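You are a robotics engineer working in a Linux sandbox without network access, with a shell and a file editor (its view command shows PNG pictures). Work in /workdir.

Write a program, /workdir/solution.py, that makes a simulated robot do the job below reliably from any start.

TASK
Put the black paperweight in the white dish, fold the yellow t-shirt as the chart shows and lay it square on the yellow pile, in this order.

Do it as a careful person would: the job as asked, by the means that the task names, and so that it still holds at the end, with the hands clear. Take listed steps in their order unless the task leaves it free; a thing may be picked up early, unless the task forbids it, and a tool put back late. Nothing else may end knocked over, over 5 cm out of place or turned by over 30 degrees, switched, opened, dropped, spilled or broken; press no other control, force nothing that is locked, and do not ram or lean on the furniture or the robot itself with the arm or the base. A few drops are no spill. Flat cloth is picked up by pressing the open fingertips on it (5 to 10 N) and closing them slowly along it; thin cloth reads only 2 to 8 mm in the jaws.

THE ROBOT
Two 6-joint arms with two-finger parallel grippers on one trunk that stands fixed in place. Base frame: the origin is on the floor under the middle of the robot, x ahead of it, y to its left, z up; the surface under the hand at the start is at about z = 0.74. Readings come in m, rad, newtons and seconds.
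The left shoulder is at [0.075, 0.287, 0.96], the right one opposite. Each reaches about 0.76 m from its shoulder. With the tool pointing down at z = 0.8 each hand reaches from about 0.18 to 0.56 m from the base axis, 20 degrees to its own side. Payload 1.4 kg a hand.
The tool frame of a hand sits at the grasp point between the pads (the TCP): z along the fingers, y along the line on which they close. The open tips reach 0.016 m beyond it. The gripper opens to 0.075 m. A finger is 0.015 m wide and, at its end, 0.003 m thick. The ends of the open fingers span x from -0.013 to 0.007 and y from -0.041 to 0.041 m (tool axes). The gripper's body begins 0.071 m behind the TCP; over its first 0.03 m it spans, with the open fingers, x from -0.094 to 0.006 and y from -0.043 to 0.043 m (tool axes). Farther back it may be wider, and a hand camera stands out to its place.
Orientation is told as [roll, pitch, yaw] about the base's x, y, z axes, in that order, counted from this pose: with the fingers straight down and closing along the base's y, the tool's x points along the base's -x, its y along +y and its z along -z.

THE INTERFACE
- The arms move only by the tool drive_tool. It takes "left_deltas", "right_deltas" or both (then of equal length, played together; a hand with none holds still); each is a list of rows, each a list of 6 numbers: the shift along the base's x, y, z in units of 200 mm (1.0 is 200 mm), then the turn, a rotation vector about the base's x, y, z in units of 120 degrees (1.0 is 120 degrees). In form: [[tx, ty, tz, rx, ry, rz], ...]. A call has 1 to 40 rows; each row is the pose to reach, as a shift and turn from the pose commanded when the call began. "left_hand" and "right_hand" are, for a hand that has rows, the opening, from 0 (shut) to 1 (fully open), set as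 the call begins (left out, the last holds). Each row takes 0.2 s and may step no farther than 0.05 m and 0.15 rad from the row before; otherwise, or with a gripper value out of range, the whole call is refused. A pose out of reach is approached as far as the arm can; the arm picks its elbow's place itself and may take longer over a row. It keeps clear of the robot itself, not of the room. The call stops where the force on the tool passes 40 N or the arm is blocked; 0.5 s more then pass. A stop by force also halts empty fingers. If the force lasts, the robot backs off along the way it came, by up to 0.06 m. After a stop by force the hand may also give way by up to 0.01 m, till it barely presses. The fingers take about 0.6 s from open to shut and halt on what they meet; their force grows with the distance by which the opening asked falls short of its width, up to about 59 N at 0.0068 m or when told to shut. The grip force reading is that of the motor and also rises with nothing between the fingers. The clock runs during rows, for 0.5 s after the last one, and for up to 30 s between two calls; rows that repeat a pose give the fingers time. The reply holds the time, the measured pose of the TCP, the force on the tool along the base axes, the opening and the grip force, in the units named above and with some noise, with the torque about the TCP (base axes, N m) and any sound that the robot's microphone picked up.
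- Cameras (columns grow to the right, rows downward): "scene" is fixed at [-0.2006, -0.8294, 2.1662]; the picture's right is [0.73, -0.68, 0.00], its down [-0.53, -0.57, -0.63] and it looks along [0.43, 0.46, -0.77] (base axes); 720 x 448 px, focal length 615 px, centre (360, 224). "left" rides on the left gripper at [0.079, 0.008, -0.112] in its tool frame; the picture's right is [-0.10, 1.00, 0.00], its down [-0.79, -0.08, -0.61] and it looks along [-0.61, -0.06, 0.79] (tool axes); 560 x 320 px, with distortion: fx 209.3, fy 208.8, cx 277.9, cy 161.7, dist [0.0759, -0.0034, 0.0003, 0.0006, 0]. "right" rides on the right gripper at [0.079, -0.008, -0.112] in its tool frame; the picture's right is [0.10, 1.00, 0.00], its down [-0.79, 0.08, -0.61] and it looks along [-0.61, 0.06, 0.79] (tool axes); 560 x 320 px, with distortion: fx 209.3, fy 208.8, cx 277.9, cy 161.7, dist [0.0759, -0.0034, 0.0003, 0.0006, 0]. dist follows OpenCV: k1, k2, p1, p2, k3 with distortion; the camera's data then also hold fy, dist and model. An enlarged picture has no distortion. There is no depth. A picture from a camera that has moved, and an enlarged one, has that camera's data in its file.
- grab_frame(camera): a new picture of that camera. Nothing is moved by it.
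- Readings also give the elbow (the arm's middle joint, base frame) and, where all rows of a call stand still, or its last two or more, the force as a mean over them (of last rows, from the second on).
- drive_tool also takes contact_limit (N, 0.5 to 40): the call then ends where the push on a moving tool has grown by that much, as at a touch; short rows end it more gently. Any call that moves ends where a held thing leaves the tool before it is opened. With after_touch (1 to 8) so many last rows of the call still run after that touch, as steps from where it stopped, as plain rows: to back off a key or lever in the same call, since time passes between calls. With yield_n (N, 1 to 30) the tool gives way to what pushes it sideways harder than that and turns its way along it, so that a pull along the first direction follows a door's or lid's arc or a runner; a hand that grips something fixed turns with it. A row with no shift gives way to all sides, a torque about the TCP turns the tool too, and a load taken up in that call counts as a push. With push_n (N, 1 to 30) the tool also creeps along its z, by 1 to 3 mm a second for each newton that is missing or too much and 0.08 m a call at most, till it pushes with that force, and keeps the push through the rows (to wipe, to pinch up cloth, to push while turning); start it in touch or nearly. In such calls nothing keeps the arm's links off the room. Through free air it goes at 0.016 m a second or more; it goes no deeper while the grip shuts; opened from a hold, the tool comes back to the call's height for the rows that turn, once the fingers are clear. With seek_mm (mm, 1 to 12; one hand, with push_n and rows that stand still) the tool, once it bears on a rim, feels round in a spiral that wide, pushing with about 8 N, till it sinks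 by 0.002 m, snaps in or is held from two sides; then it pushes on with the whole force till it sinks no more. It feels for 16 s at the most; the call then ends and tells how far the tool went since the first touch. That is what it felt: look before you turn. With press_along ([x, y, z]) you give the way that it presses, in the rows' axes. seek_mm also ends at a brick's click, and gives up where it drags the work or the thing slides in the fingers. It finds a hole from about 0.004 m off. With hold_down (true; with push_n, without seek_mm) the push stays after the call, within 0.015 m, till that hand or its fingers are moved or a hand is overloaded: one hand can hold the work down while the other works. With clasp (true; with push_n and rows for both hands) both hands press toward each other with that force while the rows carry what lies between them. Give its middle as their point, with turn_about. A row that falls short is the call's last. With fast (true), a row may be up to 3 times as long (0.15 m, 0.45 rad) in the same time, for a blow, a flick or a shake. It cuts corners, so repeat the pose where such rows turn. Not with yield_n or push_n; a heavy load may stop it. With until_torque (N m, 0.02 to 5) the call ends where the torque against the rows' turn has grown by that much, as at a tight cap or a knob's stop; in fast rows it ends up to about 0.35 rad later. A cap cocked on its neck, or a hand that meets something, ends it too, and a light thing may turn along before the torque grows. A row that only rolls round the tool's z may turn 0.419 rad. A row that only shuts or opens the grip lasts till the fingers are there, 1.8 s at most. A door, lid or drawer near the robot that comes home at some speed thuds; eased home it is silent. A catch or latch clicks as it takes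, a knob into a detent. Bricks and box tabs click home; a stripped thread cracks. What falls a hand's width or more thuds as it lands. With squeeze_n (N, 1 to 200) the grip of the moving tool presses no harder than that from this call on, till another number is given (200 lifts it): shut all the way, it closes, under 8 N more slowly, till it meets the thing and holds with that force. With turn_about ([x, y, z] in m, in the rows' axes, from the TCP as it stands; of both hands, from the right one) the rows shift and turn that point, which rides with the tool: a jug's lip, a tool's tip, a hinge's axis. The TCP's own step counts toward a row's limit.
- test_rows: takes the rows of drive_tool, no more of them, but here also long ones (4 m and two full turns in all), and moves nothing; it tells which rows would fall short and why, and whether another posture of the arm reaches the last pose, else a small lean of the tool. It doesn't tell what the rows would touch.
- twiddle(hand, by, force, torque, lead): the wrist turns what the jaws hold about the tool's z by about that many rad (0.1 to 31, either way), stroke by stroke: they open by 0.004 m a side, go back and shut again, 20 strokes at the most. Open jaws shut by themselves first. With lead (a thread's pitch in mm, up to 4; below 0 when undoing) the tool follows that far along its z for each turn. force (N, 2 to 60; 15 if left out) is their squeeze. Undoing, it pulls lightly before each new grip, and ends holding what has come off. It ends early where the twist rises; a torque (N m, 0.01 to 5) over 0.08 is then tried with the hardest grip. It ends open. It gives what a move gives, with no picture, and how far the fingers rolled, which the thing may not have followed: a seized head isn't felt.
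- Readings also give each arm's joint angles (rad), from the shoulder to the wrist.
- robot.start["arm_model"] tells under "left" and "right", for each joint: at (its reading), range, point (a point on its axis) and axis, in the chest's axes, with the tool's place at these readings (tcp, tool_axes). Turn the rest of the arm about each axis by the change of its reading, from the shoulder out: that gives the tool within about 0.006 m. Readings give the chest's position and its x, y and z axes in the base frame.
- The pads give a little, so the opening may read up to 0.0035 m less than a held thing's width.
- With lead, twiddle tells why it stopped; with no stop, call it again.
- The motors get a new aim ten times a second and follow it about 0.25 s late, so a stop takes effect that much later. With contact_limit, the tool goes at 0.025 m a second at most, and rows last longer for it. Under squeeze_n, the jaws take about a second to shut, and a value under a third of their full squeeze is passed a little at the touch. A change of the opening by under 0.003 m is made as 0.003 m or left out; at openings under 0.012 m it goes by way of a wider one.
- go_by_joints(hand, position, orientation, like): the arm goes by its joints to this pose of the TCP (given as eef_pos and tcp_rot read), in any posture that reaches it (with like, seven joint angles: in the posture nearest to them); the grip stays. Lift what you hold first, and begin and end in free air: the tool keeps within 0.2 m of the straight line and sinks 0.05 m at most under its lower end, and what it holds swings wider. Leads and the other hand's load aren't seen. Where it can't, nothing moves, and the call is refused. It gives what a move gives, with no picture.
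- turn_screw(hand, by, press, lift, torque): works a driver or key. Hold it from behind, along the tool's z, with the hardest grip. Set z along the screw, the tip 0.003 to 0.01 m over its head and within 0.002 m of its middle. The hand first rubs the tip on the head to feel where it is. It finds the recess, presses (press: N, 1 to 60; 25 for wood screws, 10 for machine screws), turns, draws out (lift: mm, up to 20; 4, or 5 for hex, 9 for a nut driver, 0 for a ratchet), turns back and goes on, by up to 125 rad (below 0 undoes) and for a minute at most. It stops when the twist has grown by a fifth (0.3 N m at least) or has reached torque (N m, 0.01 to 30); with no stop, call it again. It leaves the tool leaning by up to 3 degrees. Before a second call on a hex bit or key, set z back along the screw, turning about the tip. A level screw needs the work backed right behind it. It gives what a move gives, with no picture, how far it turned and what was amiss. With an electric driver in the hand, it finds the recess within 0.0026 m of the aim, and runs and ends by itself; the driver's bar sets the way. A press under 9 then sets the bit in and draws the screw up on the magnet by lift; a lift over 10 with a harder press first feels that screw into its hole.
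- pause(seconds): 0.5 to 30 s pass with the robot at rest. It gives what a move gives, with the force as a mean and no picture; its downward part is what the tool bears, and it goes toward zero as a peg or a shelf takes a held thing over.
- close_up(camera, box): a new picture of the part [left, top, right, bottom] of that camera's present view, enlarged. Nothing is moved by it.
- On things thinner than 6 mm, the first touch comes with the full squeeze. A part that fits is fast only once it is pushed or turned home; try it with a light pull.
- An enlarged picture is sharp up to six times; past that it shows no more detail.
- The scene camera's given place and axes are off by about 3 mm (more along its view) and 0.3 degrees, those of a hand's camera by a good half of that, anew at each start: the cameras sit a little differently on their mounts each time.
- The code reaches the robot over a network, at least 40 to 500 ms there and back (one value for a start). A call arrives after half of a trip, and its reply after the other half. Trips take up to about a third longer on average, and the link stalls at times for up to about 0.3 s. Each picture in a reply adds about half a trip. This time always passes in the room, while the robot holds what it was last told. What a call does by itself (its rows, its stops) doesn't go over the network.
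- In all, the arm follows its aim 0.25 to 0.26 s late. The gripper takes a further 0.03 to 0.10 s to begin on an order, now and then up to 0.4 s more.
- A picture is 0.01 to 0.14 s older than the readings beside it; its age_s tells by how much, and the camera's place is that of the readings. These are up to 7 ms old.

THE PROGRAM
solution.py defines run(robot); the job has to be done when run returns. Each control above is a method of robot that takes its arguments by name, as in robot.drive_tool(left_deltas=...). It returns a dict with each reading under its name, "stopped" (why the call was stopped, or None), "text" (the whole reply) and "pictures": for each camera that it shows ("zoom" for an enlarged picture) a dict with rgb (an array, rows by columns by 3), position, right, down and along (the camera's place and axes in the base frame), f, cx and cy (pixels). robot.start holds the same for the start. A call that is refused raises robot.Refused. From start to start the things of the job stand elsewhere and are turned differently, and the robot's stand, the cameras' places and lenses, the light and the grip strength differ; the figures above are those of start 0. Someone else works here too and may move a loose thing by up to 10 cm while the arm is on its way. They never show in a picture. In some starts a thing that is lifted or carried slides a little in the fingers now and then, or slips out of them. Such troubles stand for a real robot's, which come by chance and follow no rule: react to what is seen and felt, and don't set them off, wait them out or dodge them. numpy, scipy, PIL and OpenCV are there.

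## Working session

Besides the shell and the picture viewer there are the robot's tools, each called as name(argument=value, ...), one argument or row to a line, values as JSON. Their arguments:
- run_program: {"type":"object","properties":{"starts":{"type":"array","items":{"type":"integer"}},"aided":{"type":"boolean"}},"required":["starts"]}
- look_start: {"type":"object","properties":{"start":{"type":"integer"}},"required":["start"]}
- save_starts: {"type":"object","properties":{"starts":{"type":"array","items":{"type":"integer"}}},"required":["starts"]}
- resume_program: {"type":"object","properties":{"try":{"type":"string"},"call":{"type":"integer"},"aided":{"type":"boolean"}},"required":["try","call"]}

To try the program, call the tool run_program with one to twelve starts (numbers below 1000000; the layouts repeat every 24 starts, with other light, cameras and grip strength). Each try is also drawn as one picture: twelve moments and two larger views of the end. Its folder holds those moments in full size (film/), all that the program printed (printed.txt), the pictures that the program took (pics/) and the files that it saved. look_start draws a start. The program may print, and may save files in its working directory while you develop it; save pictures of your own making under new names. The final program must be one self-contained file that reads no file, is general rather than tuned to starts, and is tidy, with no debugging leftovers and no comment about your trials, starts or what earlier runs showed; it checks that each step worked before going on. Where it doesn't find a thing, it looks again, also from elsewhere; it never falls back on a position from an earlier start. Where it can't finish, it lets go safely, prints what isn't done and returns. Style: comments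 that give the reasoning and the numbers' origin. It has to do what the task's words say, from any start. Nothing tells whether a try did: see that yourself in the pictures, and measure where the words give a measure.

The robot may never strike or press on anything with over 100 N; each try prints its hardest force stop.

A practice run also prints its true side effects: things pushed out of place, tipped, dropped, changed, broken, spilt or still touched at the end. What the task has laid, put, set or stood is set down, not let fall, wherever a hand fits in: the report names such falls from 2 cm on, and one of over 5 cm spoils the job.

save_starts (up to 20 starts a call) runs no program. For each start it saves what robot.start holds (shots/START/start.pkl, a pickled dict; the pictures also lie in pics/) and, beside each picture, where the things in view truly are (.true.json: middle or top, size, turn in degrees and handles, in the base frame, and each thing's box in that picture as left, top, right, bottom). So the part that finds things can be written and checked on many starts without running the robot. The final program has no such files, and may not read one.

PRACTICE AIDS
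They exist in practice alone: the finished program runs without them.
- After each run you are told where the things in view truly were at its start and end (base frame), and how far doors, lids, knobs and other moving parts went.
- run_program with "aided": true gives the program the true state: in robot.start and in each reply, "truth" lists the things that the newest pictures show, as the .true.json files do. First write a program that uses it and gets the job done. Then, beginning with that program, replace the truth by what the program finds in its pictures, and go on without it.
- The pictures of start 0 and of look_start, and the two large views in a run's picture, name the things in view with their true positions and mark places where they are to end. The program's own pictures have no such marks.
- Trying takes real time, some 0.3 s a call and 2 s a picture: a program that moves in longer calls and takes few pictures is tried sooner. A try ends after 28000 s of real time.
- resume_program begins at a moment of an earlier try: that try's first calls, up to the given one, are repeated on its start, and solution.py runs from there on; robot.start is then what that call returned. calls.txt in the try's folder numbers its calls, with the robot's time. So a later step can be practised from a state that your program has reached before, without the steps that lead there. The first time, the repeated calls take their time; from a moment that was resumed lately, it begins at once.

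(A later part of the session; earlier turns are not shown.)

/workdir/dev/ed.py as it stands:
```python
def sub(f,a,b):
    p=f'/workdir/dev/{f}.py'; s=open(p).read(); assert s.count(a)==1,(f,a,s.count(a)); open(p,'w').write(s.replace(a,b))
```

```bash
cd /workdir && cat dev/job1.py dev/job2.py
```

```text
# ---------------------------------------------------------------------------- first look

def survey(hands):
    """Finds the flat shirt, and learns from it where hands and cameras truly are."""
    for y in (0.24, 0.14, 0.32):
        hands.travel({LEFT: hands.level(LEFT, vec(0.38, y, 0.94), -75),
                      RIGHT: hands.level(RIGHT, vec(0.36, y - 0.38, 0.94), 80)}, opening=FULL_OPENING, rest=2)
        views = [hands.look(hand) for hand in SIDE]
        shirt = rough_place(FLAT_SHIRT, views[0], SHIRT_HEIGHTS, range(-20, 21, 4), (0.3, 0.1), 0.3)
        shirt, counts = calibrate(views, shirt, (0.06, 0.04, 0.02, 0.01))
        if min(counts) > 60:
            # Other heights, headings and tilts tell the joints' errors apart.
            for u, v, height, turn, tilt in (0.27, 0.19, 0.13, -40, 0), (0.12, 0.15, 0.16, 30, -5), (0.09, 0.16, 0.09, -40, -10):
                goals = {}
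                for hand, side in SIDE.items():
                    tip = np.maximum(shirt(u, side * v, height), (0.27, -1, 0))
                    goals[hand] = hands.level(hand, tip, hands.arm[hand].bearing(tip) + side * turn, tilt)
                hands.travel(goals, rest=2)
                views += [hands.look(hand) for hand in SIDE]
                shirt, counts = calibrate(views, shirt, (0.025, 0.01, 0.005))
            hands.surveyed(shirt,counts)  #D
            if min(counts) > 60:
                return shirt
        for arm in hands.arm.values():
            arm.error = np.zeros(12)
    raise Trouble("the shirt was not found lying flat")


# ---------------------------------------------------------------------------- the paperweight

# Places on the robot's right, and headings, from which to search that side of the table.
SEARCH = ((0.44, -0.3), 90), ((0.5, -0.38), 90), ((0.5, -0.2), 90), ((0.4, -0.3), 0), ((0.58, -0.28), 0)
RIGHT_SIDE = vec(0.48, -0.27)
# The fingertips stay this far over the paperweight's foot, clear of the pile and the dish.
GRIP_HEIGHT = 0.007


def right_side(hands):
    """Returns search(find), which yields what find makes of one view after another of the
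    table's right side. Each picture is taken when it is first needed."""
    views = []

    def search(find):
        for i, (place, yaw) in enumerate(SEARCH):
            if i == len(views):
                views.append(hands.look_at(RIGHT, vec(*place, DISH_RIM), 0.42, yaw))
            found = find(views[i])
            if found is not None:
                yield found

    return search


def first(findings, what):
    for found in findings:
        if found is not None:
            return found
    raise Trouble(f"the {what} was not found")


def piles(search):
    return search(lambda view: find_pile(view, vec(0.38, -0.28), 0.2))


def confirm_dish(hands, near):
    """The dish and the view that shows it from close by, if it is near there."""
    for _ in range(2):
        view = hands.look_at(RIGHT, near, 0.25, hands.arm[RIGHT].bearing(near))
        near, before = find_dish(view, near, 0.13), near
        if near is None:
            return None
        if np.linalg.norm(near - before) < 0.03:
            return near, view
    return None


def spot_weight(view, middle, reach, pile):
    """The paperweight on the pile, or else at the table's height."""
    weight = find_weight(view, middle, reach, PILE_TOP)
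    if weight is not None and (np.abs(pile.local(weight)) < (0.11, 0.09)).all():
        return weight
    return find_weight(view, middle, reach, DISH_FLOOR)


def around_weight(foot, axes):
    """The pose with the middle of the pads, 0.008 m behind the tips, over the paperweight's."""
    return Pose(foot + 0.008 * axes[:, 2] * [1, 1, 0] + GRIP_HEIGHT * UP, axes)


def confirm_weight(hands, near, pile, tilt):
    """The paperweight, if it is near there, looked at from close by till it stays put."""
    for _ in range(3):
        view = hands.look_at(RIGHT, near, 0.2, hands.arm[RIGHT].bearing(near), tilt)
        near, before = spot_weight(view, near, 0.12, pile), near
        if near is None or np.linalg.norm(near - before) < 0.02:
            break
    return near


def take_weight(hands, weight, tilt):
    grip = around_weight(weight, hands.level(RIGHT, weight, hands.arm[RIGHT].bearing(weight), tilt).axes)
    grips = hands.come_down({RIGHT: grip}, 0.025)
    if grips and not hands.move(grips, speed=0.06):
        hands.move(grips, opening=0, squeeze_n=30, rest=2, tag='grip')  #T
    return holds_weight(hands)


def holds_weight(hands):
    return abs(hands.opening(RIGHT) - WEIGHT_WIDTH) < 0.008


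def carry_weight(hands, dish, pile, tilt):
    """Carries the paperweight low to the dish and sets it down. Returns whether it got there."""
    def passing(pose):
        """Its foot is 0.015 m over the pile and sinks past the edge, so a slip is a short fall."""
        way = np.linalg.norm((pose.tip - pile.origin)[:2])
        foot = np.interp(way, (0.09, 0.19), (PILE_TOP + 0.015, DISH_FLOOR + 0.04))
        return raised(pose, foot + GRIP_HEIGHT - pose.tip[2])

    if hands.move({RIGHT: passing(hands.goal[RIGHT])}, speed=0.06):
        return False
    for _ in range(2):
        put = around_weight(dish, tool_axes(hands.arm[RIGHT].bearing(dish), tilt))
        path = [passing(between(hands.goal[RIGHT], put, share)) for share in np.linspace(0.25, 1, 4)]
        if hands.move({RIGHT: path}, speed=0.13, rest=1, tag='carry') or not holds_weight(hands):  #T
            return False
        # The dish may have been moved. The load hides part of it, so trust only a clear sight.
        seen = find_dish(hands.look(RIGHT), dish, 0.11, partly_hidden=True)
        if seen is None or np.linalg.norm(seen - dish) < 0.025:
            break
        dish = seen
    goals = hands.come_down({RIGHT: put}, 0.01)
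    return goals and not hands.move({RIGHT: goals[RIGHT]._replace(press=2)}, speed=0.04, rest=1, tag='put')  #T


def weights(hands, search, pile):
    """Yields places where the paperweight seems to be, the pile's top first."""
    view = hands.look_at(RIGHT, pile(0, 0, OVER_PILE), 0.28, hands.arm[RIGHT].bearing(pile.origin))
    on_pile = spot_weight(view, pile.origin, 0.13, pile)
    if on_pile is not None:
        yield on_pile
    yield from search(lambda view: spot_weight(view, RIGHT_SIDE, 0.3, pile))


def put_weight_in_dish(hands):
    """Returns the pile, which is looked for on the way."""
    hands.park(LEFT)
    known = []
    for _ in range(6):
        search = right_side(hands)
        dishes = chain(known, search(lambda view: find_dish(view, RIGHT_SIDE, 0.3)))
        dish, view = first((confirm_dish(hands, near) for near in dishes), "dish")
        known = [dish]
        weight = find_weight(view, dish, 0.06, DISH_FLOOR)
        pile = first(piles(search), "pile")
        # Farther from the middle it would be on the rim.
        if weight is not None and np.linalg.norm(weight - dish) < 0.016:
            hands.park(RIGHT)
            return pile
        # Gripped with the tilt that the dish's distance calls for, it arrives level.
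        away = hands.arm[RIGHT].bearing(dish)
        tilt = np.degrees(np.arccos(-hands.level(RIGHT, dish + 0.06 * UP + 0.005 * heading(away), away, 5).axes[2, 2]))
        places = chain([] if weight is None else [weight], weights(hands, search, pile))
        weight = first((confirm_weight(hands, near, pile, tilt) for near in places), "paperweight")
        hands.things()  #D
        if take_weight(hands, weight, tilt) and carry_weight(hands, dish, pile, tilt):
            # Wider open, the fingers would push the dish.
            hands.move({RIGHT: hands.goal[RIGHT]}, opening=WEIGHT_WIDTH + 0.01)
        hands.set_down()
        hands.shift([RIGHT], 0.05 * UP, speed=0.1)
        hands.things()  #D
    raise Trouble("the paperweight is not in the dish")


# ---------------------------------------------------------------------------- handling cloth

def pinch(hands, grips, inward, opening, tip_over, lag=0.0):
    """Takes the cloth's edge that lies between the fingers. The inner finger stays on the
    cloth while the outer one slides in under the edge, so the hand moves inward by half
    the opening, and by the lag that the cloth's resistance gives it. The jaws tip over by
    so many degrees, as far as the wrist allows, to bring the outer finger down to the
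    table. Returns whether all hands hold cloth."""
    def tipped(hand, grip):
        poses = (Pose(grip.tip, lean(bearing(inward), angle) @ grip.axes) for angle in np.linspace(tip_over, 0, 10))
        return next((pose for pose in poses if hands.arm[hand].reaches(raised(pose, 0.03))), grip)

    grips = hands.come_down({h: tipped(h, grip) for h, grip in grips.items()}, 0.018, opening=opening, tag='low')  #T
    if grips: dbg('roll',[round(float(np.degrees(np.arcsin(g.axes[2,1]))),1) for g in grips.values()])  #D
    # Any faster, a fingertip that meets the bare table gives a knock of 40 N.
    if not grips or hands.move({h: [grip, grip._replace(press=6)] for h, grip in grips.items()}, speed=0.03, tag='press'):  #T
        return False
    for share in 0.5, 1, 1:
        closing = {h: Pose(grip.tip + (share * opening / 2 + lag) * inward, grip.axes, 6) for h, grip in grips.items()}
        stopped = hands.move(closing, opening=(1 - share) * opening, speed=0.05, squeeze_n=30, rest=2 * (share == 1), tag='pinch'*(share==1))  #T
        # Layers that shift between the closing jaws can end a call; the closing goes on.
        if share == 1 and not stopped:
            return all(map(hands.holds, grips))
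    return False


def carry_cloth(hands, waypoints, **options):
    """Takes the cloth through the waypoints, each a pose for every hand that holds it.
    After a stop it goes on from the nearest one."""
    which = list(waypoints[0])
    for _ in range(3):
        stopped = hands.move({hand: [poses[hand] for poses in waypoints] for hand in which}, **options)
        if not all(map(hands.holds, which)):
            raise Trouble("the shirt slipped out of the fingers")
        if stopped in (None, FELL_SHORT):
            return
        ways = [np.linalg.norm(poses[which[0]].tip - hands.goal[which[0]].tip) for poses in waypoints]
        waypoints = waypoints[np.argmin(ways):]
    raise Trouble("an arm was stopped while it carried the shirt")


def let_go(hands, which, by=np.zeros(3), opening=0.025):
    """Opens while moving on by so much, which lays the gripped edge out flat, and rises."""
    hands.shift(which, by, opening=opening, speed=0.06)
    hands.shift(which, 0.06 * UP, speed=0.15)


def wipe(hands, paths, opening, press):
    """Draws the fingertips through the poses, pressing on the cloth."""
    hands.travel({hand: raised(path[0], 0.05) for hand, path in paths.items()}, opening=opening)
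    hands.move({hand: [path[0]] + [pose._replace(press=press) for pose in path] + [path[-1], raised(path[-1], 0.05)]
                for hand, path in paths.items()}, speed=0.08, tag='wiped')  #T


# ---------------------------------------------------------------------------- sides and sleeves in

# A little under half of the chart's 0.18 m: the hem's end spreads again when it is turned.
HALF_WIDTH = 0.086
# For each side, from the middle: the line about which the cuff is mirrored. The cloth slides
# in by a few millimetres as it is drawn, the lighter first side more than the second.
FOLD_LINE = {-1: 0.097, 1: 0.091}
CUFF_TOP, CUFF_FOOT = vec(*HALF_SHIRT[3]), vec(*HALF_SHIRT[2])
ALONG_CUFF = unit(CUFF_FOOT - CUFF_TOP)
INTO_SLEEVE = vec(-ALONG_CUFF[1], ALONG_CUFF[0])
CUFF_ANGLE = bearing(-ALONG_CUFF)
STRIP_HEIGHTS = TABLE + 0.003, TABLE + 0.006
# While the sleeve is held, the fold is a roll.
ROLL_HEIGHTS = TABLE + 0.005, TABLE + 0.014
# Places along the shirt at which its width is measured.
STATIONS = np.array([0.025, 0.07, 0.12, 0.17, 0.22, 0.27, 0.32, 0.37])
# Tilted farther with its tips on the table, a hand brings its camera down to it.
LOW_TILT = 40


def sleeve_hand(hands, shirt, side):
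    """The hand with the shorter way to the farther end of the sleeve's path."""
    ends = [shirt(0.31, side * v) for v in (0.235, -0.03)]
    return min(SIDE, key=lambda hand: max(np.linalg.norm(end - hands.arm[hand].base) for end in ends))


def find_sleeve(hands, hand, shirt, side):
    """The frame of a flat shirt whose sleeve lies where this one does."""
    def sleeve(u, v):
        return (side * v > 0.172) | ((side * v > 0) & (u > 0.35))

    target = shirt(0.3, side * 0.19)
    for distance, turn in (0.27, 0), (0.33, 25), (0.33, -25):
        view = hands.look_at(hand, target, distance, hands.arm[hand].bearing(target) + turn)
        frame, share = refit(FLAT_SHIRT, shirt, [view], sleeve)
        dbg('sleeve',hand,round(share,2),(shirt.local(frame(0.31,side*0.23))-[0.31,side*0.23])*1e3,round(frame.yaw-shirt.yaw,1))  #D
        if share > 0.5:
            return frame
    raise Trouble("a sleeve was not found lying flat")


def cuff_grip(hands, hand, sleeve, side):
    """The place on the cuff (u, v on the left half) and the pose to pinch it. Near the
    cuff's top the pull keeps the shoulder taut; lower down is easier to reach."""
    for most in LOW_TILT, 47.5:
        for along in np.arange(0.04, 0.09, 0.01):
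            place = CUFF_TOP + along * ALONG_CUFF + 0.016 * INTO_SLEEVE
            with suppress(OutOfReach):
                pose = hands.level(hand, sleeve(*place * (1, side), 0.001), sleeve.yaw + side * CUFF_ANGLE, most=most)
                dbg('along',round(along,3),'tilt',np.degrees(np.arccos(min(1,-pose.axes[2,2]))).round())  #D
                return place, touching(pose)
    raise OutOfReach("a cuff is out of reach")


def take_cuff(hands, hand, shirt, side):
    """Pinches the cuff. Returns the place held (u, v on the left half) and where it lay."""
    mirror, opening = vec(1, side), 0.03
    for tip_over in 0, 3, -3, 5:
        sleeve = find_sleeve(hands, hand, shirt, side)
        place, grip = cuff_grip(hands, hand, sleeve, side)
        inward = sleeve(*INTO_SLEEVE * mirror) - sleeve.origin
        if pinch(hands, {hand: grip}, inward, opening, tip_over):
            place = place + INTO_SLEEVE * opening / 2
            return place, shirt.local(sleeve(*place * mirror)) * mirror
        let_go(hands, [hand], opening=opening)
    raise Trouble("a cuff could not be pinched")


def side_edge(edges, frame, side, stations, near=0.11):
    """How far from the middle the shirt's edge lies at each of the stations along u."""
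    return np.array([near + edges.beyond(frame, u, side * near, side * 90, gate=0.07) for u in stations])


def near_hem(edge):
    """An edge's distance from the middle 0.04 m from the hem, or nan. Edges are about
    straight, so a stretch that the fingers hide does not matter."""
    seen = np.isfinite(edge) & (STATIONS < 0.25)
    return np.polyval(np.polyfit(STATIONS[seen], edge[seen], 1), 0.04) if seen.sum() > 1 else np.nan


def roll_at_hem(view, shirt, side, other):
    """How far out the rolling fold is. The other side's edge is known to lie at other,
    and tells how far the shirt has slid."""
    roll = side_edge(Edges([view], ROLL_HEIGHTS), shirt, side, STATIONS)
    far = side_edge(Edges([view], SHIRT_HEIGHTS if other > 0.15 else STRIP_HEIGHTS), shirt, -side, STATIONS, other)
    dbg('watch',view.arm.name,(roll*1e3).round(),(far*1e3).round()[:5],round(other*1e3),'hem',round(1e3*Edges([view],SHIRT_HEIGHTS).beyond(shirt,0,side*0.03,180),0))  #D
    return near_hem(roll) + np.nan_to_num(near_hem(far) - other)


def fold_side(hands, shirt, side, other):
    """Draws the sleeve over to its mirror image about the fold's line; the side follows.
    Before it is let go, the other hand watches the hem's end come in to the line."""
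    hand, mirror = sleeve_hand(hands, shirt, side), vec(1, side)
    watcher = LEFT if hand == RIGHT else RIGHT
    hands.park(watcher)
    place, start = take_cuff(hands, hand, shirt, side)
    radius = place[1] - FOLD_LINE[side]
    # The bend takes up 0.005 m. The hem's end is left too wide, as it can only be drawn in.
    end = vec(place[0] + 0.004 * (side < 0), FOLD_LINE[side] - radius + 0.005)
    # The tips stay over the layers, of which the second sleeve has more under it.
    landing = 0.016 if side < 0 else 0.02

    def pose(place, height, share=1):
        tip, yaw = shirt(*place * mirror, height), shirt.yaw + side * CUFF_ANGLE * (1 - 2 * share)
        with suppress(OutOfReach):
            return {hand: touching(hands.level(hand, tip, yaw))}
        return {hand: touching(hands.leaning(hand, tip, tool_axes(yaw, 30)))}

    # A low arc peels the side over; a high one would lift the body and drag it along.
    arc = (0.1, 0.13, 0.4), (0.3, 0.25, 0.8), (0.5, 0.29, 1), (0.7, 0.22, 1), (0.9, 0.08, 1), (1, 0, 1)
    path = [pose(start + share * (end - start), arch * radius + rise * landing, share) for share, arch, rise in arc]
    carry_cloth(hands, path, speed=0.12, tag='over')  #T
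    # The watcher keeps clear of the robot's stand, and on its own side of the other arm.
    outward = vec(1, SIDE[watcher], 1)
    post = np.maximum(shirt(0.08, SIDE[watcher] * 0.15, 0.16) * outward, (0.27, 0.02, 0)) * outward
    hands.travel({watcher: hands.leaning(watcher, post, tool_axes(shirt.yaw - SIDE[watcher] * 90, 5))},
                 opening=FULL_OPENING, rest=2)
    # A step toward the collar swings the fold, and draws its end in by up to twice as much.
    # Beyond 0.036 m it would only drag the shirt. With the fold hidden, 0.012 m is a fair mean.
    drawn = 0.0
    for _ in range(6):
        view = hands.look(watcher)
        excess = np.nan_to_num(roll_at_hem(view, shirt, side, other) - HALF_WIDTH, nan=2 * (0.012 - drawn))
        dbg('excess',round(excess*1e3,1)); hands.draw('w',view,shirt)  #D
        if excess < 0.006 or drawn > 0.036:
            break
        step = np.clip(excess / 3, 0.003, 0.012)
        drawn += step
        # Lifted off the body, the side does not rub on it.
        hop = [pose(end + (share * step, 0.006), landing + 0.022) for share in (0, 1)]
        end[0] += step
        carry_cloth(hands, hop + [pose(end, landing)], speed=0.08, rest=1, tag='more')  #T
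    hands.park(watcher)
    let_go(hands, [hand], 0.035 * (shirt(*INTO_SLEEVE * (-1, side)) - shirt.origin))
    hands.park(RIGHT)


def view_of(hands, frame, u, v=0.0):
    """A view of all the shirt's length, from over (u, v). The picture ends just left of
    what the camera aims at, so it aims to the left."""
    return hands.look_at(LEFT, frame(u, v) + (0, 0.04, 0), 0.38, (frame.yaw + 90) % 180 - 180, -12)


NECK = HALF_SHIRT[-1][0]
WIDE_GATES = 0.05, 0.03, 0.015, 0.006, 0.004


def collar(u, v):
    return (np.abs(v) < 0.07) & (u > 0.4)


def locate_shirt(hands, shirt):
    """The flat shirt, which may have been moved since it was last seen."""
    for v in 0, 0.06, -0.06:
        view = view_of(hands, shirt, 0.22, v)
        seen = rough_place(FLAT_SHIRT, view, SHIRT_HEIGHTS, shirt.yaw + np.arange(-24, 25, 4), shirt.origin, 0.15)
        seen, share = refit(FLAT_SHIRT, seen, [view], everywhere)
        dbg('flat',shirt.local(seen.origin)*1e3,round(seen.yaw-shirt.yaw,1),round(share,2))  #D
        if share > 0.35:
            # The survey saw it from many sides, and is the better measure of an unmoved shirt.
            moved = max(np.linalg.norm(seen(u, 0) - shirt(u, 0)) for u in (0, NECK)) > 0.008
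            return seen if moved else shirt
    raise Trouble("the shirt was not found lying flat")


def fold_sides(hands, shirt):
    shirt = locate_shirt(hands, shirt)
    fold_side(hands, shirt, -1, HALF_SHIRT[0][1])
    views = [view_of(hands, shirt, 0.22, v) for v in (-0.04, 0.1)]
    shirt, share = refit(FLAT_SHIRT, shirt, views, lambda u, v: v > -0.04)
    edge = side_edge(Edges(views[:1], STRIP_HEIGHTS), shirt, -1, STATIONS)
    dbg('right edge',(edge*1e3).round(),round(share,2)); hands.draw('a',views[0],shirt)  #D
    # From the other side, where the watcher is, the roll's foot shows 0.006 m farther in.
    fold_side(hands, shirt, 1, np.nan_to_num(near_hem(edge), nan=0.088) - 0.006)
    return shirt


def locate_strip(hands, strip):
    """The frame of the shirt with both sides in, along the middle between them from the
    hem on, and how far to the left of that the neck lies."""
    views = []
    for v in 0, -0.04, 0.04:
        views.append(view_of(hands, strip, 0.22, v))
        top, share = refit(FLAT_SHIRT, strip, views, collar, WIDE_GATES)
        edges = Edges(views, STRIP_HEIGHTS)
        left, right = (side_edge(edges, strip, side, STATIONS) for side in (1, -1))
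        seen = np.isfinite(left + right)
        hem = -edges.beyond(strip, 0, 0, 180, length=0.1)
        if np.isnan(hem) and share > 0.5:
            hem = strip.local(top(NECK, 0))[0] - NECK
        dbg('strip',(left*1e3).round(),(right*1e3).round(),((left+right)*1e3).round(),round(share,2),round(hem,3))  #D
        if seen.sum() > 3 and np.isfinite(hem):
            slope, middle = np.polyfit(STATIONS[seen], (left - right)[seen] / 2, 1)
            strip = Frame(*strip(hem, middle)[:2], strip.yaw + np.degrees(slope))
            dbg('neck',strip.local(top(0.434,0))*1e3); hands.draw('b',views[-1],strip)  #D
            return strip, strip.local(top(NECK, 0))[1] * (share > 0.5)
    raise Trouble("the shirt was not found with its sides folded in")
```

```bash
cd /workdir && cat dev/job3.py dev/job4.py dev/job5.py dev/dbg.py
```

```text
# ---------------------------------------------------------------------------- hem up to collar

# Nearer than this to the robot's stand, the wrists do not fit in over the hem.
HEM_PLACE = 0.235
# The hands lean apart on the hem. At this tilt their bodies clear each other by 0.02 m
# with the fingertips so far from the middle.
HEM_TILT, LEAST_SPREAD = 26, 0.066
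# Where the fold lies, from the middle of a folded shirt toward its neck.
FOLD = PILE.corners[0, 0]


def make_room_at_hem(hands, strip):
    """Slides the shirt forward by its neck till the hem is clear of the robot's stand.
    Returns what locate_strip finds then."""
    for _ in range(4):
        strip, neck = locate_strip(hands, strip)
        way = HEM_PLACE - strip.origin[0]
        if way < 0.006:
            return strip, neck
        # The soft arm and the cloth's slack take up 0.008 m.
        end = strip(0.418 + way, 0, 0.002)
        pose = touching(hands.level(LEFT, end, (hands.arm[LEFT].bearing(end) + strip.yaw) / 2))
        wipe(hands, {LEFT: [Pose(pose.tip - (way + 0.008) * strip.u, pose.axes), pose]}, FULL_OPENING, 4)
        strip = Frame(*strip(way, 0)[:2], strip.yaw)
    raise Trouble("the hem is too near the robot to be taken")


def side_by_side(frame, u, height, spread, lead, pull):
    """The fingertips of both hands on an edge that they pull this way (along u, up). The
    left hand is ahead by lead, the right one behind by as much."""
    lead = lead * unit(vec(*pull))
    return {hand: frame(u + side * lead[0], spread[hand], height + side * lead[1]) for hand, side in SIDE.items()}


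def hem_poses(hands, frame, u, height, spread, lead=0.0):
    # On its way over, the hem points away from about 0.17 m up the shirt.
    tips = side_by_side(frame, u, height, spread, lead, (u - 0.17, height))
    return {hand: hands.leaning(hand, tips[hand], tool_axes(frame.yaw - side * 90, HEM_TILT)) for hand, side in SIDE.items()}


def take_hem(hands, strip, opening):
    """Pinches the hem near both corners, each hand going by what its own camera sees.
    Returns the lead that keeps both sides equally taut, or None."""
    hands.travel(hem_poses(hands, strip, 0.03, 0.1, {h: side * LEAST_SPREAD for h, side in SIDE.items()}),
                 opening=FULL_OPENING, rest=2)
    grips, hem = {}, {}
    for hand, side in SIDE.items():
        edges = Edges([hands.look(hand)], STRIP_HEIGHTS)
        hem[hand] = -np.nan_to_num(edges.beyond(strip, 0, side * 0.055, 180, gate=0.03))
        corner = HALF_WIDTH + np.nan_to_num(edges.beyond(strip, 0.03, side * HALF_WIDTH, side * 90, gate=0.03))
        dbg('hem',hand,round(hem[hand],3),round(corner,3))  #D
        # A finger's width in from the corner, the pinch holds the folded-in side as well.
        place = strip(hem[hand] + opening / 2, side * max(corner - 0.014, LEAST_SPREAD), 0.004)
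        grips[hand] = touching(hands.level(hand, place, strip.yaw - side * 90, HEM_TILT))
    # The four layers are about 0.005 m thick: 8 degrees across the opening.
    return (hem[RIGHT] - hem[LEFT]) / 2 if pinch(hands, grips, strip.u, opening, tip_over=8) else None


def fold_hem(hands, strip):
    opening = 0.032
    for _ in range(3):
        strip, neck = make_room_at_hem(hands, strip)
        hands.shirt(); hands.mark('strip',strip)  #D
        lead = take_hem(hands, strip, opening)
        if lead is not None:
            break
        let_go(hands, SIDE, -0.02 * strip.u, opening)
        hands.park(RIGHT)
    else:
        raise Trouble("the hem could not be pinched")

    # Pinching gathers the hem; 0.005 m more a side keeps it from sagging.
    spread = {hand: strip.local(hands.where(hand).tip)[1] + side * 0.005 for hand, side in SIDE.items()}
    dbg('lead',round(lead,4),'neck',round(neck,4))  #D

    def carry(frame, waypoints):
        poses = [hem_poses(hands, frame, u, height, spread, lead) for u, height in waypoints]
        carry_cloth(hands, poses, speed=0.12, rest=1, tag='hem')  #T

    # Lifting the hem draws the shirt nearer, which brings the collar into reach.
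    under = 0.26 - strip.origin[0]
    carry(strip, [(opening, 0.03), (under, 0.12), (under, 0.19)])
    strip = Frame(*strip(under + 0.312 - NECK, 0)[:2], strip.yaw)
    for waypoints in [(0.22, 0.187), (0.3, 0.14)], [(0.36, 0.085)]:
        carry(strip, waypoints)
        views = [hands.look(hand) for hand in SIDE]
        seen, share = refit(FLAT_SHIRT, strip, views, collar)
        dbg('collar',strip.local(seen(NECK,0))*1e3,round(seen.yaw-strip.yaw,1),round(share,2))  #D
        if share > 0.4:
            strip = Frame(*(seen(NECK, 0) - NECK * strip.u - neck * strip.v)[:2], strip.yaw)
    # The held place stops short of the neck by the gripped length, which unrolls as it is let go.
    carry(strip, [(NECK - 0.044, 0.036)])
    let_go(hands, SIDE, 0.035 * strip.u)
    hands.shirt()  #D
    hands.park(RIGHT)
    return locate_package(hands, Frame(*strip(0.215 - FOLD, 0)[:2], strip.yaw))


# ---------------------------------------------------------------------------- over, onto the pile

PACKAGE_HEIGHTS = TABLE + 0.008, TABLE + 0.016


def locate_package(hands, package):
    """The frame of the shirt with its hem up, which has the outline of those on the pile."""
    stations = np.arange(-0.08, 0.08, 0.04)
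    for v in 0, -0.03, 0.03:
        view = view_of(hands, package, 0, v)
        seen = rough_place(PILE, view, PACKAGE_HEIGHTS, package.yaw + np.arange(-35, 36, 5), package.origin, 0.1)
        seen, share = refit(PILE, seen, [view], everywhere, (0.02, 0.012, 0.008), PACKAGE_HEIGHTS)
        # The fit clings to one side of a shirt that is wider or narrower than the outline.
        edges = Edges([view], PACKAGE_HEIGHTS)
        fold = edges.beyond(seen, FOLD, 0, 180, length=0.12, gate=0.025)
        left, right = (side_edge(edges, seen, side, stations) for side in (1, -1))
        both = np.isfinite(left + right)
        dbg('package',(left*1e3).round(),(right*1e3).round(),'fold',(np.array([edges.beyond(seen,FOLD,w,180,gate=0.025) for w in (-0.055,0,0.055)])*1e3).round(),round(share,2),round(seen.yaw,1)); hands.top('pk',[view],seen,u=(-0.15,0.15),v=(-0.13,0.13),z=0.012,marks=[PILE.corners])  #D
        if share > 0.45 and np.isfinite(fold) and both.sum() > 2:
            slope, middle = np.polyfit(stations[both], (left - right)[both] / 2, 1)
            return Frame(*seen(-fold, middle)[:2], seen.yaw + np.degrees(slope))
    raise Trouble("the shirt was not found with its hem folded up")


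def view_of_pile(hands, pile):
    return hands.look_at(RIGHT, pile(0, -0.02, 0.035), 0.39, pile.yaw + 90, -12)


def locate_pile(hands, near):
    """The pile, from straight above. If it is not near there any more, it is sought."""
    for pile in chain([near], piles(right_side(hands))):
        for _ in range(3):
            pile, before = find_pile(view_of_pile(hands, pile), pile.origin, 0.13), pile
            if pile is None:
                break
            if np.linalg.norm(pile.origin - before.origin) < 0.02:
                return pile
    raise Trouble("the pile was not found")


def turn_left_to_make(package, pile):
    """How far the shirt has to be turned clockwise to lie the other way than the pile."""
    return (package.yaw - pile.yaw - 90) % 360 - 90


def spin(hands, package, pile):
    """Turns the folded shirt half round on the table, under the left hand's open fingertips.
    Tipped over from there toward the robot, it lies the same way as the pile."""
    # Its corners sweep a circle that has to clear the pile and the table's edge. It ends
    # nearer, where the wrists can bend back over its far end.
    spot = vec(0.39, max(0.02, pile.origin[1] + 0.27), TABLE + 0.005)
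    end = spot - (0.04, 0, 0)
    for _ in range(3):
        start, turn = package(0, 0, 0.005), turn_left_to_make(package, pile)
        # The cloth lags the fingers by about 7 degrees.
        turn += 7 * np.sign(turn)
        middle = (hands.arm[LEFT].bearing(start) + hands.arm[LEFT].bearing(end)) / 2
        places = list(np.linspace(start, spot, 4)) + [spot, spot, end]
        path = [hands.leaning(LEFT, place, tool_axes(middle + (0.5 - share) * turn))
                for place, share in zip(places, np.linspace(0, 1, 7))]
        wipe(hands, {LEFT: path}, FULL_OPENING, 3)
        package = locate_package(hands, Frame(*end[:2], pile.yaw + 180))
        if abs(turn_left_to_make(package, pile)) < 12 and np.linalg.norm(package.origin - end) < 0.03:
            return package
    raise Trouble("the folded shirt could not be turned round")


# Heading and tilt of each hand on the fold. The left one has far to reach to the pile.
FOLD_GRIP = {LEFT: (-90, 35), RIGHT: (72, 25)}
# Its more slanting fingers hold more of the cloth's length free, so it leads (along, up).
FOLD_LEAD = vec(0.0075, 0.0035)


def near_stand(x):
    """The lean (degrees) that keeps a wrist ahead of the robot's stand with the tips at x."""
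    return np.clip((0.24 - x) * 500, 0, 22)


def fold_poses(hands, frame, u, height, spread, pull, toe):
    """Both hands on the fold, which they pull this way (along u, up), with their tips
    swung inward by toe (degrees). To reach farther both lean about the fold itself."""
    # Any other turn twists the cloth, so only a far pile gets a twist, or a nearer place.
    for twist, nearer in (0, 0), (10, 0), (20, 0), (10, 0.02), (10, 0.04), (20, 0.06):
        tips = side_by_side(frame, u - nearer, height, spread, FOLD_LEAD, pull)
        turns = {LEFT: lean(frame.yaw - 90, toe + twist), RIGHT: rotation(-np.radians(twist) * UP) @ lean(frame.yaw + 90, toe)}
        for more in np.arange(-near_stand(tips[LEFT][0]), 76, 2.5):
            poses = {hand: Pose(tips[hand], lean(frame.yaw, more) @ turns[hand] @ tool_axes(frame.yaw + yaw, tilt))
                     for hand, (yaw, tilt) in FOLD_GRIP.items()}
            if all(hands.arm[hand].reaches(pose) for hand, pose in poses.items()):
                if twist: dbg('twist',twist,nearer,more)  #D
                return poses
    raise OutOfReach("the pile is out of reach")


def take_fold(hands, package):
    """Pinches the fold with both hands. Returns a frame on it that points away from the collar."""
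    opening = 0.056
    # All the layers read 0.006 m or more. With less, a folded-in side may swing out.
    for least in 0.0058, 0.005, 0:
        edge = Frame(*package(FOLD, 0)[:2], (package.yaw % 360) - 180)
        # The outer finger comes down 0.016 m clear of the fold. On top of it, it would take
        # less of the lower half than the other hand does, and that half would hang askew.
        places = {hand: edge(0.016 - opening / 2, side * 0.07, 0.003) for hand, side in SIDE.items()}
        grips = {hand: touching(hands.level(hand, places[hand], edge.yaw + yaw, tilt))
                 for hand, (yaw, tilt) in FOLD_GRIP.items()}
        hands.travel({hand: raised(grip, 0.08) for hand, grip in grips.items()}, opening=opening)
        # The folded shirt is about 0.016 m thick: 18 degrees across the opening.
        if pinch(hands, grips, -edge.u, opening, tip_over=18, lag=0.012) and min(map(hands.opening, SIDE)) > least:
            return edge
        let_go(hands, SIDE, 0.02 * edge.u, opening)
        hands.park(RIGHT)
        package = locate_package(hands, package)
    raise Trouble("the fold could not be pinched")


# The fold's ways, up from the table and down onto the pile: along, up and toe. Hanging, the
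# folded-in sides flare out toward their free ends, and fingers toed inward hold them together.
# It hangs 0.205 m long. The collar comes down just past the pile's end and is drawn onto it
# as the fold swings back round it, which keeps both halves stretched.
WAY_UP = (-0.05, 0.06, 5), (-0.09, 0.15, 10), (-0.1, OVER_PILE + 0.215, 10)
WAY_DOWN = np.array([(0.13, 0.215, 10), (0.13, 0.195, 10), (0.09, 0.18, 10), (0.04, 0.145, 10), (-0.01, 0.1, 7),
                     (-0.05, 0.055, 3), (-0.083, 0.028, 0)]) + (0, OVER_PILE, 0)


def turn_onto_pile(hands, package, pile):
    """Lifts the shirt by its fold, and lays it on the pile from the collar on."""
    edge = take_fold(hands, package)
    # Pinching gathers the fold; 0.004 m more a side keeps it from sagging.
    spread = {hand: edge.local(hands.where(hand).tip)[1] + side * 0.004 for hand, side in SIDE.items()}

    def poses(frame, waypoints, plumb):
        return [fold_poses(hands, frame, u, height, spread, (u - plumb, height), toe) for u, height, toe in waypoints]

    carry_cloth(hands, poses(edge, WAY_UP, WAY_UP[-1][0]), speed=0.12, rest=1, tag='carry')  #T
    hands.own(edge)  #D
    # The gripped length unrolls over the last 0.02 m, as the fingers open.
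    over, *down, open_at = poses(pile, [*WAY_DOWN, WAY_DOWN[-1] - (0.02, 0, 0)], WAY_DOWN[0, 0])
    carry_cloth(hands, [over], speed=0.15, rest=1, tag='carry')  #T
    hands.own(pile)  #D
    carry_cloth(hands, down, speed=0.1, rest=1, tag='carry')  #T
    hands.own(pile)  #D
    hands.move(open_at, speed=0.06, opening=0.04)
    hands.shift(SIDE, 0.06 * UP, speed=0.15)


def overhang(hands, pile):
    """How far the cloth reaches past the pile's outline, at the worst place that is seen."""
    # Shut, the fingers hide only the neck. The fold is out of that view.
    views = [hands.look_at(RIGHT, pile(0, 0, OVER_PILE), 0.39, pile.yaw, -17, opening=0), view_of_pile(hands, pile)]
    sides, ends = (Edges([view], (PILE_TOP, PILE_TOP + 0.012)) for view in views)
    past = [sides.beyond(pile, u, side * 0.09, side * 90, gate=0.07) for u in np.arange(-0.08, 0.081, 0.04) for side in (1, -1)]
    past += [ends.beyond(pile, u, v, facing) for u, facing in ((FOLD, 180), (0.106, 0)) for v in (-0.05, 0, 0.05)]
    dbg('over',(np.array(past[:10:2])*1e3).round(),(np.array(past[1:10:2])*1e3).round(),(np.array(past[10:])*1e3).round()); hands.top('pile',views[:1],pile,u=(-0.15,0.15),v=(-0.13,0.13),z=0.06,marks=[PILE.corners]); hands.top('pile2',views[1:],pile,u=(-0.15,0.15),v=(-0.13,0.13),z=0.06,marks=[PILE.corners])  #D
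    if np.isfinite(past).sum() < 6:
        raise Trouble("the shirt was not seen on the pile")
    return np.nanmax(past)


def lay_on_pile(hands, package, pile):
    package = spin(hands, package, pile)
    hands.park(LEFT)
    pile = locate_pile(hands, pile)
    hands.mark('pile',pile); hands.mark('spun',package)  #D
    turn_onto_pile(hands, package, pile)
    hands.verdict('laid'); hands.side_cam(pile); hands.mark('laid',pile); hands.snap('laid',half=0.15)  #D
    hands.park(LEFT)
    past = overhang(hands, pile)
    # The chart allows 0.017 m, and the measure errs by up to 0.003 m.
    if past > 0.02:
        raise Trouble(f"the shirt reaches {past:.3f} m past the pile's edge")


# ---------------------------------------------------------------------------- the job

def withdraw(hands):
    """Sets down whatever is still held and takes both hands clear, as far as they will go."""
    for hand in SIDE:
        hands.take_stock(hand)
        hands.start_from_reading(hand)
    for step in hands.set_down, lambda: hands.park(RIGHT), lambda: hands.park(LEFT):
        with suppress(Trouble, hands.robot.Refused):
            step()


def run(robot):
    hands = Hands(robot)
    hands = Dbg(robot)  #D
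    to_do = ["paperweight into the dish", "sides and sleeves in", "hem up to the collar", "shirt square on the pile"]
    try:
        shirt = survey(hands)
        pile = put_weight_in_dish(hands)
        hands.things(); hands.mark('pile',pile); hands.mark('shirt',shirt)  #D
        del to_do[0]
        shirt = fold_sides(hands, shirt)
        hands.mark('sides',shirt)  #D
        del to_do[0]
        package = fold_hem(hands, shirt)
        hands.mark('pack',package)  #D
        del to_do[0]
        lay_on_pile(hands, package, pile)
        print("The paperweight is in the dish, and the shirt lies folded on the pile.")
    except (Trouble, robot.Refused) as trouble:
        import traceback; hands.say('CRASH',traceback.format_exc())  #D
        print(f"Stopped: {trouble}. Not done: {'; '.join(to_do)}.")
    withdraw(hands)

# ---- development helpers
import time, json, pickle
np.set_printoptions(precision=4, suppress=True, linewidth=190)
KEYS = __KEYS__
CAL = __CAL__
LOG=open('log.txt','a')
def dbg(*a): print('   ',*[np.round(x,3 if np.nanmax(np.abs(x),initial=0)<1.5 else 0) if isinstance(x,np.ndarray) else x for x in a],file=LOG,flush=True)
class Dbg(Hands):
    def __init__(s, robot):
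        if CAL: robot.start.setdefault('arm_model',CAL['model']); robot.start.setdefault('chest position',[0,0,0.96])
        super().__init__(robot); s.n=0; s.pics=True; s.t0=time.time(); s.scene=robot.start.get('pictures',{}).get('scene'); s.tr={}; s.note(robot.start)
        p=np.r_[robot.start['left_eef_pos'],robot.start['right_eef_pos']]
        s.start=min(KEYS,key=lambda k:np.linalg.norm(p-KEYS[k]))
        if CAL:
            s.start=CAL['start']; s.scene=None; json.dump(CAL,open('cal.json','w'))
            for h in SIDE:
                s.arm[h].error=np.array(CAL['error'][h]); p=np.array(s.state[h+'_eef_pos']); r=list(s.state[h+'_tcp_rot'])
                s.start_from_reading(h)
                s.call('go_by_joints',hand=h,position=p.tolist(),orientation=r,like=list(s.state[h+'_joint angles']))
            s.n=0
    def note(s,r):
        for o in r.get('truth',[]):
            if o['name']=='folded yellow t-shirt' and o['centre'][2]<0.76: continue
            s.tr[o['name']]=o
    def say(s,*a): print(*a,file=LOG,flush=True)
    def call(s, control, **kw):
        r=super().call(control,**kw); s.n+=1; s.note(r)
        if r.get('stopped'): s.say(f'   !![{s.n}] STOP',str(r['stopped'])[:200])
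        for l in r['text'].split('\n'):
            if 'reach' in l or 'sound' in l or 'hear' in l or 'left the' in l: s.say(f'   !![{s.n}]',l[:260])
        return r
    def move(s, paths, tag='', **kw):
        r=super().move(paths,**kw)
        far=any(np.linalg.norm(s.where(h).tip-s.goal[h].tip)>0.016 for h in paths)
        if tag or far: s.say(f"[{s.n}] {tag or 'FAR':6} t={s.state['time']:.0f} w={time.time()-s.t0:.0f} "+' | '.join(f"{h[0]} {s.where(h).tip.round(3)} e={((s.where(h).tip-s.goal[h].tip)*1e3).round().astype(int)} {np.degrees(np.linalg.norm(turn_between(s.where(h).axes,s.goal[h].axes))):.0f}d F={np.round(s.state[h+'_wrist_force']).astype(int)} o={s.opening(h)*1e3:.1f}" for h in paths))
        return r
    def look(s,h):
        pic=s.call('grab_frame',camera=h)['pictures'][h]; a=(pic,s.angles(h),*s.reading(h))
        pickle.dump(dict(pic={k:(np.array(v) if hasattr(v,'shape') else v) for k,v in dict(pic).items()},q=a[1],tcp=a[2],tool=a[3],h=h,error=s.arm[h].error,truth=dict(s.tr),model=s.robot.start['arm_model'][h]),open(f'{s.n:03d}_{h}.pkl','wb'))
        return View(pic,s.arm[h],*a[1:])
    def surveyed(s,S,n):
        json.dump(dict(model=s.robot.start['arm_model'],error={h:s.arm[h].error.tolist() for h in SIDE},S=[*S.origin[:2],S.yaw]),open('cal.json','w'))
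        if 'yellow t-shirt' in s.tr: T=s.true_shirt(); s.say('shirt',np.r_[(S.origin-T.origin)[:2]*1e3,S.yaw-T.yaw].round(1),n)
    def things(s):
        if s.tr: s.say('    T',*[np.round(s.tr[n]['centre'],3) if n in s.tr else None for n in ('black paperweight','white dish','folded yellow t-shirt')])
    def shirt(s):
        if not s.robot.start.get('truth'): return
        s.call('grab_frame',camera='scene'); t=s.tr['yellow t-shirt']
        s.say('    TS neck',np.round(t['neck'],3),'own',np.round(t['own_corners'],3)[:,:2].tolist(),'top',t['top_z'])
    def side_cam(s,Q):
        s.aim_at=Q(0,0,0.07); s.travel({LEFT:s.leaning(LEFT,Q(0.0,0.2,0.11),tool_axes(-92,62))},opening=0.075)
    def snap(s,name,h=LEFT,half=0.17):
        tip,tool=s.where(h)[:2]; c=tip+tool@vec(0.082,0.008*SIDE[h],-0.128); d=tool.T@(s.aim_at-c); sg=SIDE[h]
        R=np.array([[-0.10*sg,1,0],[-0.79,-0.08*sg,-0.61],[-0.61,-0.06*sg,0.79]]); d=R@d; u,v,w=278+209*d[0]/d[2],162+209*d[1]/d[2],209*half/d[2]
        s.save(name,s.call('close_up',camera=h,box=[int(max(0,u-w)),int(max(0,v-w*4/7)),int(min(560,u+w)),int(min(320,v+w*4/7))])['pictures']['zoom']['rgb'][::-1,::-1])
    def verdict(s,name=''):
        if not s.robot.start.get('truth'): return
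        s.call('grab_frame',camera='scene'); t=s.tr['yellow t-shirt']; p=s.tr['folded yellow t-shirt']; Q=Frame(*p['centre'][:2],p['yaw']+90)
        c=Q.local(np.array(t['corners']))*1e3; c=c[np.argsort(np.arctan2(c[:,1],c[:,0]))]
        s.say('VERDICT',name,'corners',c.round().astype(int).tolist(),'neck',(Q.local(t['neck'])*1e3).round(),'own',(Q.local(np.array(t['own_corners']))*1e3).round().astype(int).tolist(),'top',round((t['top_z']-0.782)*1e3))
    def own(b,F,tag=''):
        if not b.robot.start.get('truth'): return
        b.call('grab_frame',camera='scene'); t=b.tr['yellow t-shirt']; o=np.array(t['own_corners'][:2]+[t['neck']])
        c=(b.where(LEFT).tip+b.where(RIGHT).tip)/2; L=np.c_[F.local(o)-F.local(c),o[:,2]-TABLE]; k=(F.local(np.array(t['corners']))-F.local(c))[:,1]
        b.say('OWN',tag,round((c[2]-TABLE)*1e3),(L*1e3).round().astype(int).tolist(),'v',round(k.max()*1e3),round(k.min()*1e3))
    def mark(s,name,F):
        s.say(f'MARK {name} call {s.n}'); c=json.load(open('cal.json')); c[name]=[*F.origin[:2],F.yaw]; json.dump(c,open('cal.json','w'))
    def zoom(s, p, half=0.15):
        if s.scene is None: s.scene = s.call('grab_frame',camera='scene')['pictures']['scene']
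        c = s.scene
        d = np.array(p)-c['position']; z = d@c['along']
        u = c['cx']+c['f']*(d@c['right'])/z; v = c['cy']+c['f']*(d@c['down'])/z; w = c['f']*half/z
        try: s.save('z',s.call('close_up', camera='scene', box=[int(max(0,u-w*1.3)), int(max(0,v-w)), int(min(720,u+w*1.3)), int(min(448,v+w))])['pictures']['zoom']['rgb'])
        except Exception as e: s.say('zoom',e)
    def tips(s,h,name=None):
        p=s.call('close_up',camera=h,box=[170,60,390,200])['pictures']['zoom']
        if name: s.save(name,p['rgb'])
    def save(s,name,rgb): cv2.imwrite(f'{s.n:03d}_{name}.png',np.clip(rgb*min(2.5,max(1,215/np.percentile(rgb,97))),0,255).astype(np.uint8)[...,::-1])
    def true_shirt(s):
        c=np.array(s.tr['yellow t-shirt']['own_corners']); o=(c[0]+c[1])/2; return Frame(o[0],o[1],bearing((c[2]+c[3])/2-o))
    def draw(s,name,w,S): s.top(name,[w],S,marks=[[(0,0.091),(0.43,0.091),(0.43,-0.091),(0,-0.091)]],u=(-0.03,0.47),v=(-0.125,0.125))
    def top(s,name,views,F,u=(-0.05,0.5),v=(-0.28,0.28),z=0.005,marks=()):
        U,W=np.meshgrid(np.arange(u[1],u[0],-0.001),np.arange(v[1],v[0],-0.001),indexing='ij')
        P=F.origin+U[...,None]*F.u+W[...,None]*F.v+z*UP; out=[]
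        for w in views:
            im=np.clip(sample(w.rgb,w.pixels(P)),0,255).astype(np.uint8)
            for m in marks: cv2.polylines(im,[np.array([((v[1]-b)*1e3,(u[1]-a)*1e3) for a,b in m]).round().astype(np.int32)],True,(200,0,0),1)
            out.append(im)
        s.save(name,np.hstack(out))
```

```bash
cd /workdir/dev && python3 - <<'E'
from ed import sub
sub('job2','''        if seen.sum() > 3 and np.isfinite(hem):
            slope,''','''        # With a side still out it would be 0.25 m wide.
        if seen.sum() > 3 and np.isfinite(hem) and np.nanmedian(left + right) < 0.22:
            slope,''')
E
cd /workdir && python3 dev/build.py core see dbg job1 job2 job3 job4 job5 && python3 dev/dry.py 1 5 | tail -5; cat dev/ed.py; cat dev/pin.sh dev/lg.sh dev/sm.sh /tmp/pre.py dev/pks.py
```

```text
[ 0.25 -0.01  4.49] [ 0.36 -0.24 -1.23] [ 0.62 -0.31] ['shift/let_go r 9', 'shift/let_go r 14', 'travel/park r 14', 'travel/wipe l 18']
[0.2  0.22 0.38] [ 0.36 -0.33  4.61] [ 0.57 -0.3 ] []
[ 0.27  0.22 -2.38] [ 0.42 -0.26 -3.51] [ 0.65 -0.16] ['shift/let_go r 9', 'shift/let_go r 12', 'travel/park r 12']
[ 0.29  0.06 -2.23] [ 0.4  -0.3   7.52] [ 0.64 -0.39] ['travel/park r 8']
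[0.24 0.06 4.17] [ 0.35 -0.33  0.46] [ 0.58 -0.4 ] ['shift/let_go r 8', 'shift/let_go r 12', 'travel/park r 12']
def sub(f,a,b):
    p=f'/workdir/dev/{f}.py'; s=open(p).read(); assert s.count(a)==1,(f,a,s.count(a)); open(p,'w').write(s.replace(a,b))
#!/bin/bash
for d in $(ls -d /workdir/runs/$1_start* | sort -V); do echo -n "${d##*start}: "; grep -hE '^\[[0-9]+\] (pinch) .*\|' $d/log.txt | sed -E 's/.* l \[[^ ]* +[^ ]+ +([0-9.]+) *\].* o=([0-9.]+) \| r \[ *[^ ]* +[^ ]+ +([0-9.]+) *\].* o=([0-9.]+)/z \1 \3 o \2 \4 ;/' | sed 's/0\.7//g' | tr '\n' ' '; grep -h 'VERDICT laid' $d/log.txt | sed 's/.*corners//; s/, /,/g; s/\.//g; s/\(own \[\[[^]]*\],\[[^]]*\]\).*top/\1 top/; s/  */ /g' | tr '\n' ' '; echo; grep -hE '!!|^<run|^[A-Za-z]*Error' $d/log.txt | cut -c1-150; done
#!/bin/bash
# usage: lg.sh run 'regex' [starts]
r=$1; p=$2; shift; shift
if [ $# = 0 ]; then ds=$(ls -d /workdir/runs/${r}_start* | sort -V); else ds=$(for s in "$@"; do echo /workdir/runs/${r}_start$s; done); fi
for d in $ds; do echo "== ${d##*start}"; grep -hE "$p|!!|^<run|^[A-Za-z]*Error" $d/log.txt | sed 's/\.\([] ]\)/\1/g; s/  */ /g; s/\[ /[/g; s/nan/-/g; s/, /,/g; s/approached as far as the arm can: //' | cut -c1-170; done
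#!/bin/bash
# one block per start
for d in $(ls -d /workdir/runs/$1_start* | sort -V); do echo "S${d##*start} $(grep -hE 'excess|right edge|strip \[|lead' $d/log.txt | sed 's/\.\([] ]\)/\1/g; s/  */ /g; s/\[ /[/g; s/nan/-/g' | awk '/excess/{printf "%d ",$2} /right edge/{printf "| %s %s %s | ",$3,$6,$10} /strip/{if(!s){s=1;n=split($0,a,"] ");split(a[1],l," ");split(a[3],w," ");printf "| L%s %s %s] W%s %s %s]",l[2],l[5],l[9],w[1],w[4],w[8]}} /lead/{printf " ld %d nk %d",$2*1000,$4*1000}')"
echo "   $(grep -h OWN $d/log.txt | head -2 | sed 's/.*]] v/v/' | tr '\n' ' ') $(grep -h VERD $d/log.txt | tail -1 | sed 's/.*corners//; s/, /,/g; s/\.//g; s/  */ /g; s/\(own \[\[[^]]*\],\[[^]]*\]\).*top/\1 top/')"; grep -hE '!!.*STOP|^<run|^[A-Za-z]*Error' $d/log.txt | cut -c1-130; done
import glob,pickle,re,sys,numpy as np
for r in sys.argv[1:]:
  for d in sorted(glob.glob(f'/workdir/runs/{r}_start*'),key=lambda d:int(d.split('start')[1])):
    L=open(d+'/log.txt').read()
    if 'OWN' not in L: continue
    T=L[L.index('MARK spun'):]
    pin=re.findall(r'\[(\d+)\] pinch .*? l \[([^\]]*)\].*?o=([\d.]+) \| r \[([^\]]*)\].*?o=([\d.]+)',T)[-1]
    pre=re.findall(r'\[(\d+)\] press .*? l \[([^\]]*)\].*?o=([\d.]+) \| r \[([^\]]*)\].*?o=([\d.]+)',T)[-1]
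    l,rr=[np.array(pre[i].split(),float) for i in (1,3)]
    l2,r2=[np.array(pin[i].split(),float) for i in (1,3)]
    f=[x for x in sorted(glob.glob(d+'/*_left.pkl')) if int(x.split('/')[-1][:3])<int(pin[0])][-1]
    t=pickle.load(open(f,'rb'))['truth']['yellow t-shirt']
    c=(l+rr)/2; v=(l-rr)[:2]; v/=np.linalg.norm(v); u=np.array([v[1],-v[0]])
    loc=lambda p:((np.array(p)[...,:2]-c[:2])@np.c_[u,v]*1e3).round().astype(int)
    K=loc(t['corners']); K=K[np.argsort(np.arctan2(K[:,1],K[:,0]+100))]
    own=re.findall(r'OWN +(\d+) (\[\[.*\]\])',T)[0]; o=np.array(eval(own[1]))
    print(r,d.split('start')[1].rjust(2),'neck',loc(t['neck']),'hem',loc(t['own_corners'][:2]).tolist(),'K',K.ravel(),'pin',loc(l2),loc(r2),pin[2],pin[4],'-> neck',o[2,1],int(own[0])-o[2,2],'hem',o[:2,1].mean())
import cv2,numpy as np,glob,sys
r=sys.argv[1]; rows=[]
ds=sorted(glob.glob(f'/workdir/runs/{r}_start*'),key=lambda d:int(d.split('start')[1]))
for spec in sys.argv[2:]:
    pat,i=spec.split(':'); ims=[]
    for d in ds:
        f=sorted(glob.glob(f'{d}/*_{pat}.png')); m=cv2.imread(f[int(i)]) if f else np.zeros((300,260,3),np.uint8)
        m=cv2.resize(m,(int(m.shape[1]*300/m.shape[0]),300)); cv2.putText(m,d.split('start')[1],(3,18),0,0.6,(255,255,255),2); ims.append(m)
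    n=max(1,1600//max(m.shape[1] for m in ims))
    rows+=[np.hstack(ims[k:k+n]) for k in range(0,len(ims),n)]
W=max(r.shape[1] for r in rows)
cv2.imwrite('/tmp/sheet.png',np.vstack([np.pad(r,((0,0),(0,W-r.shape[1]),(0,0))) for r in rows]))
```

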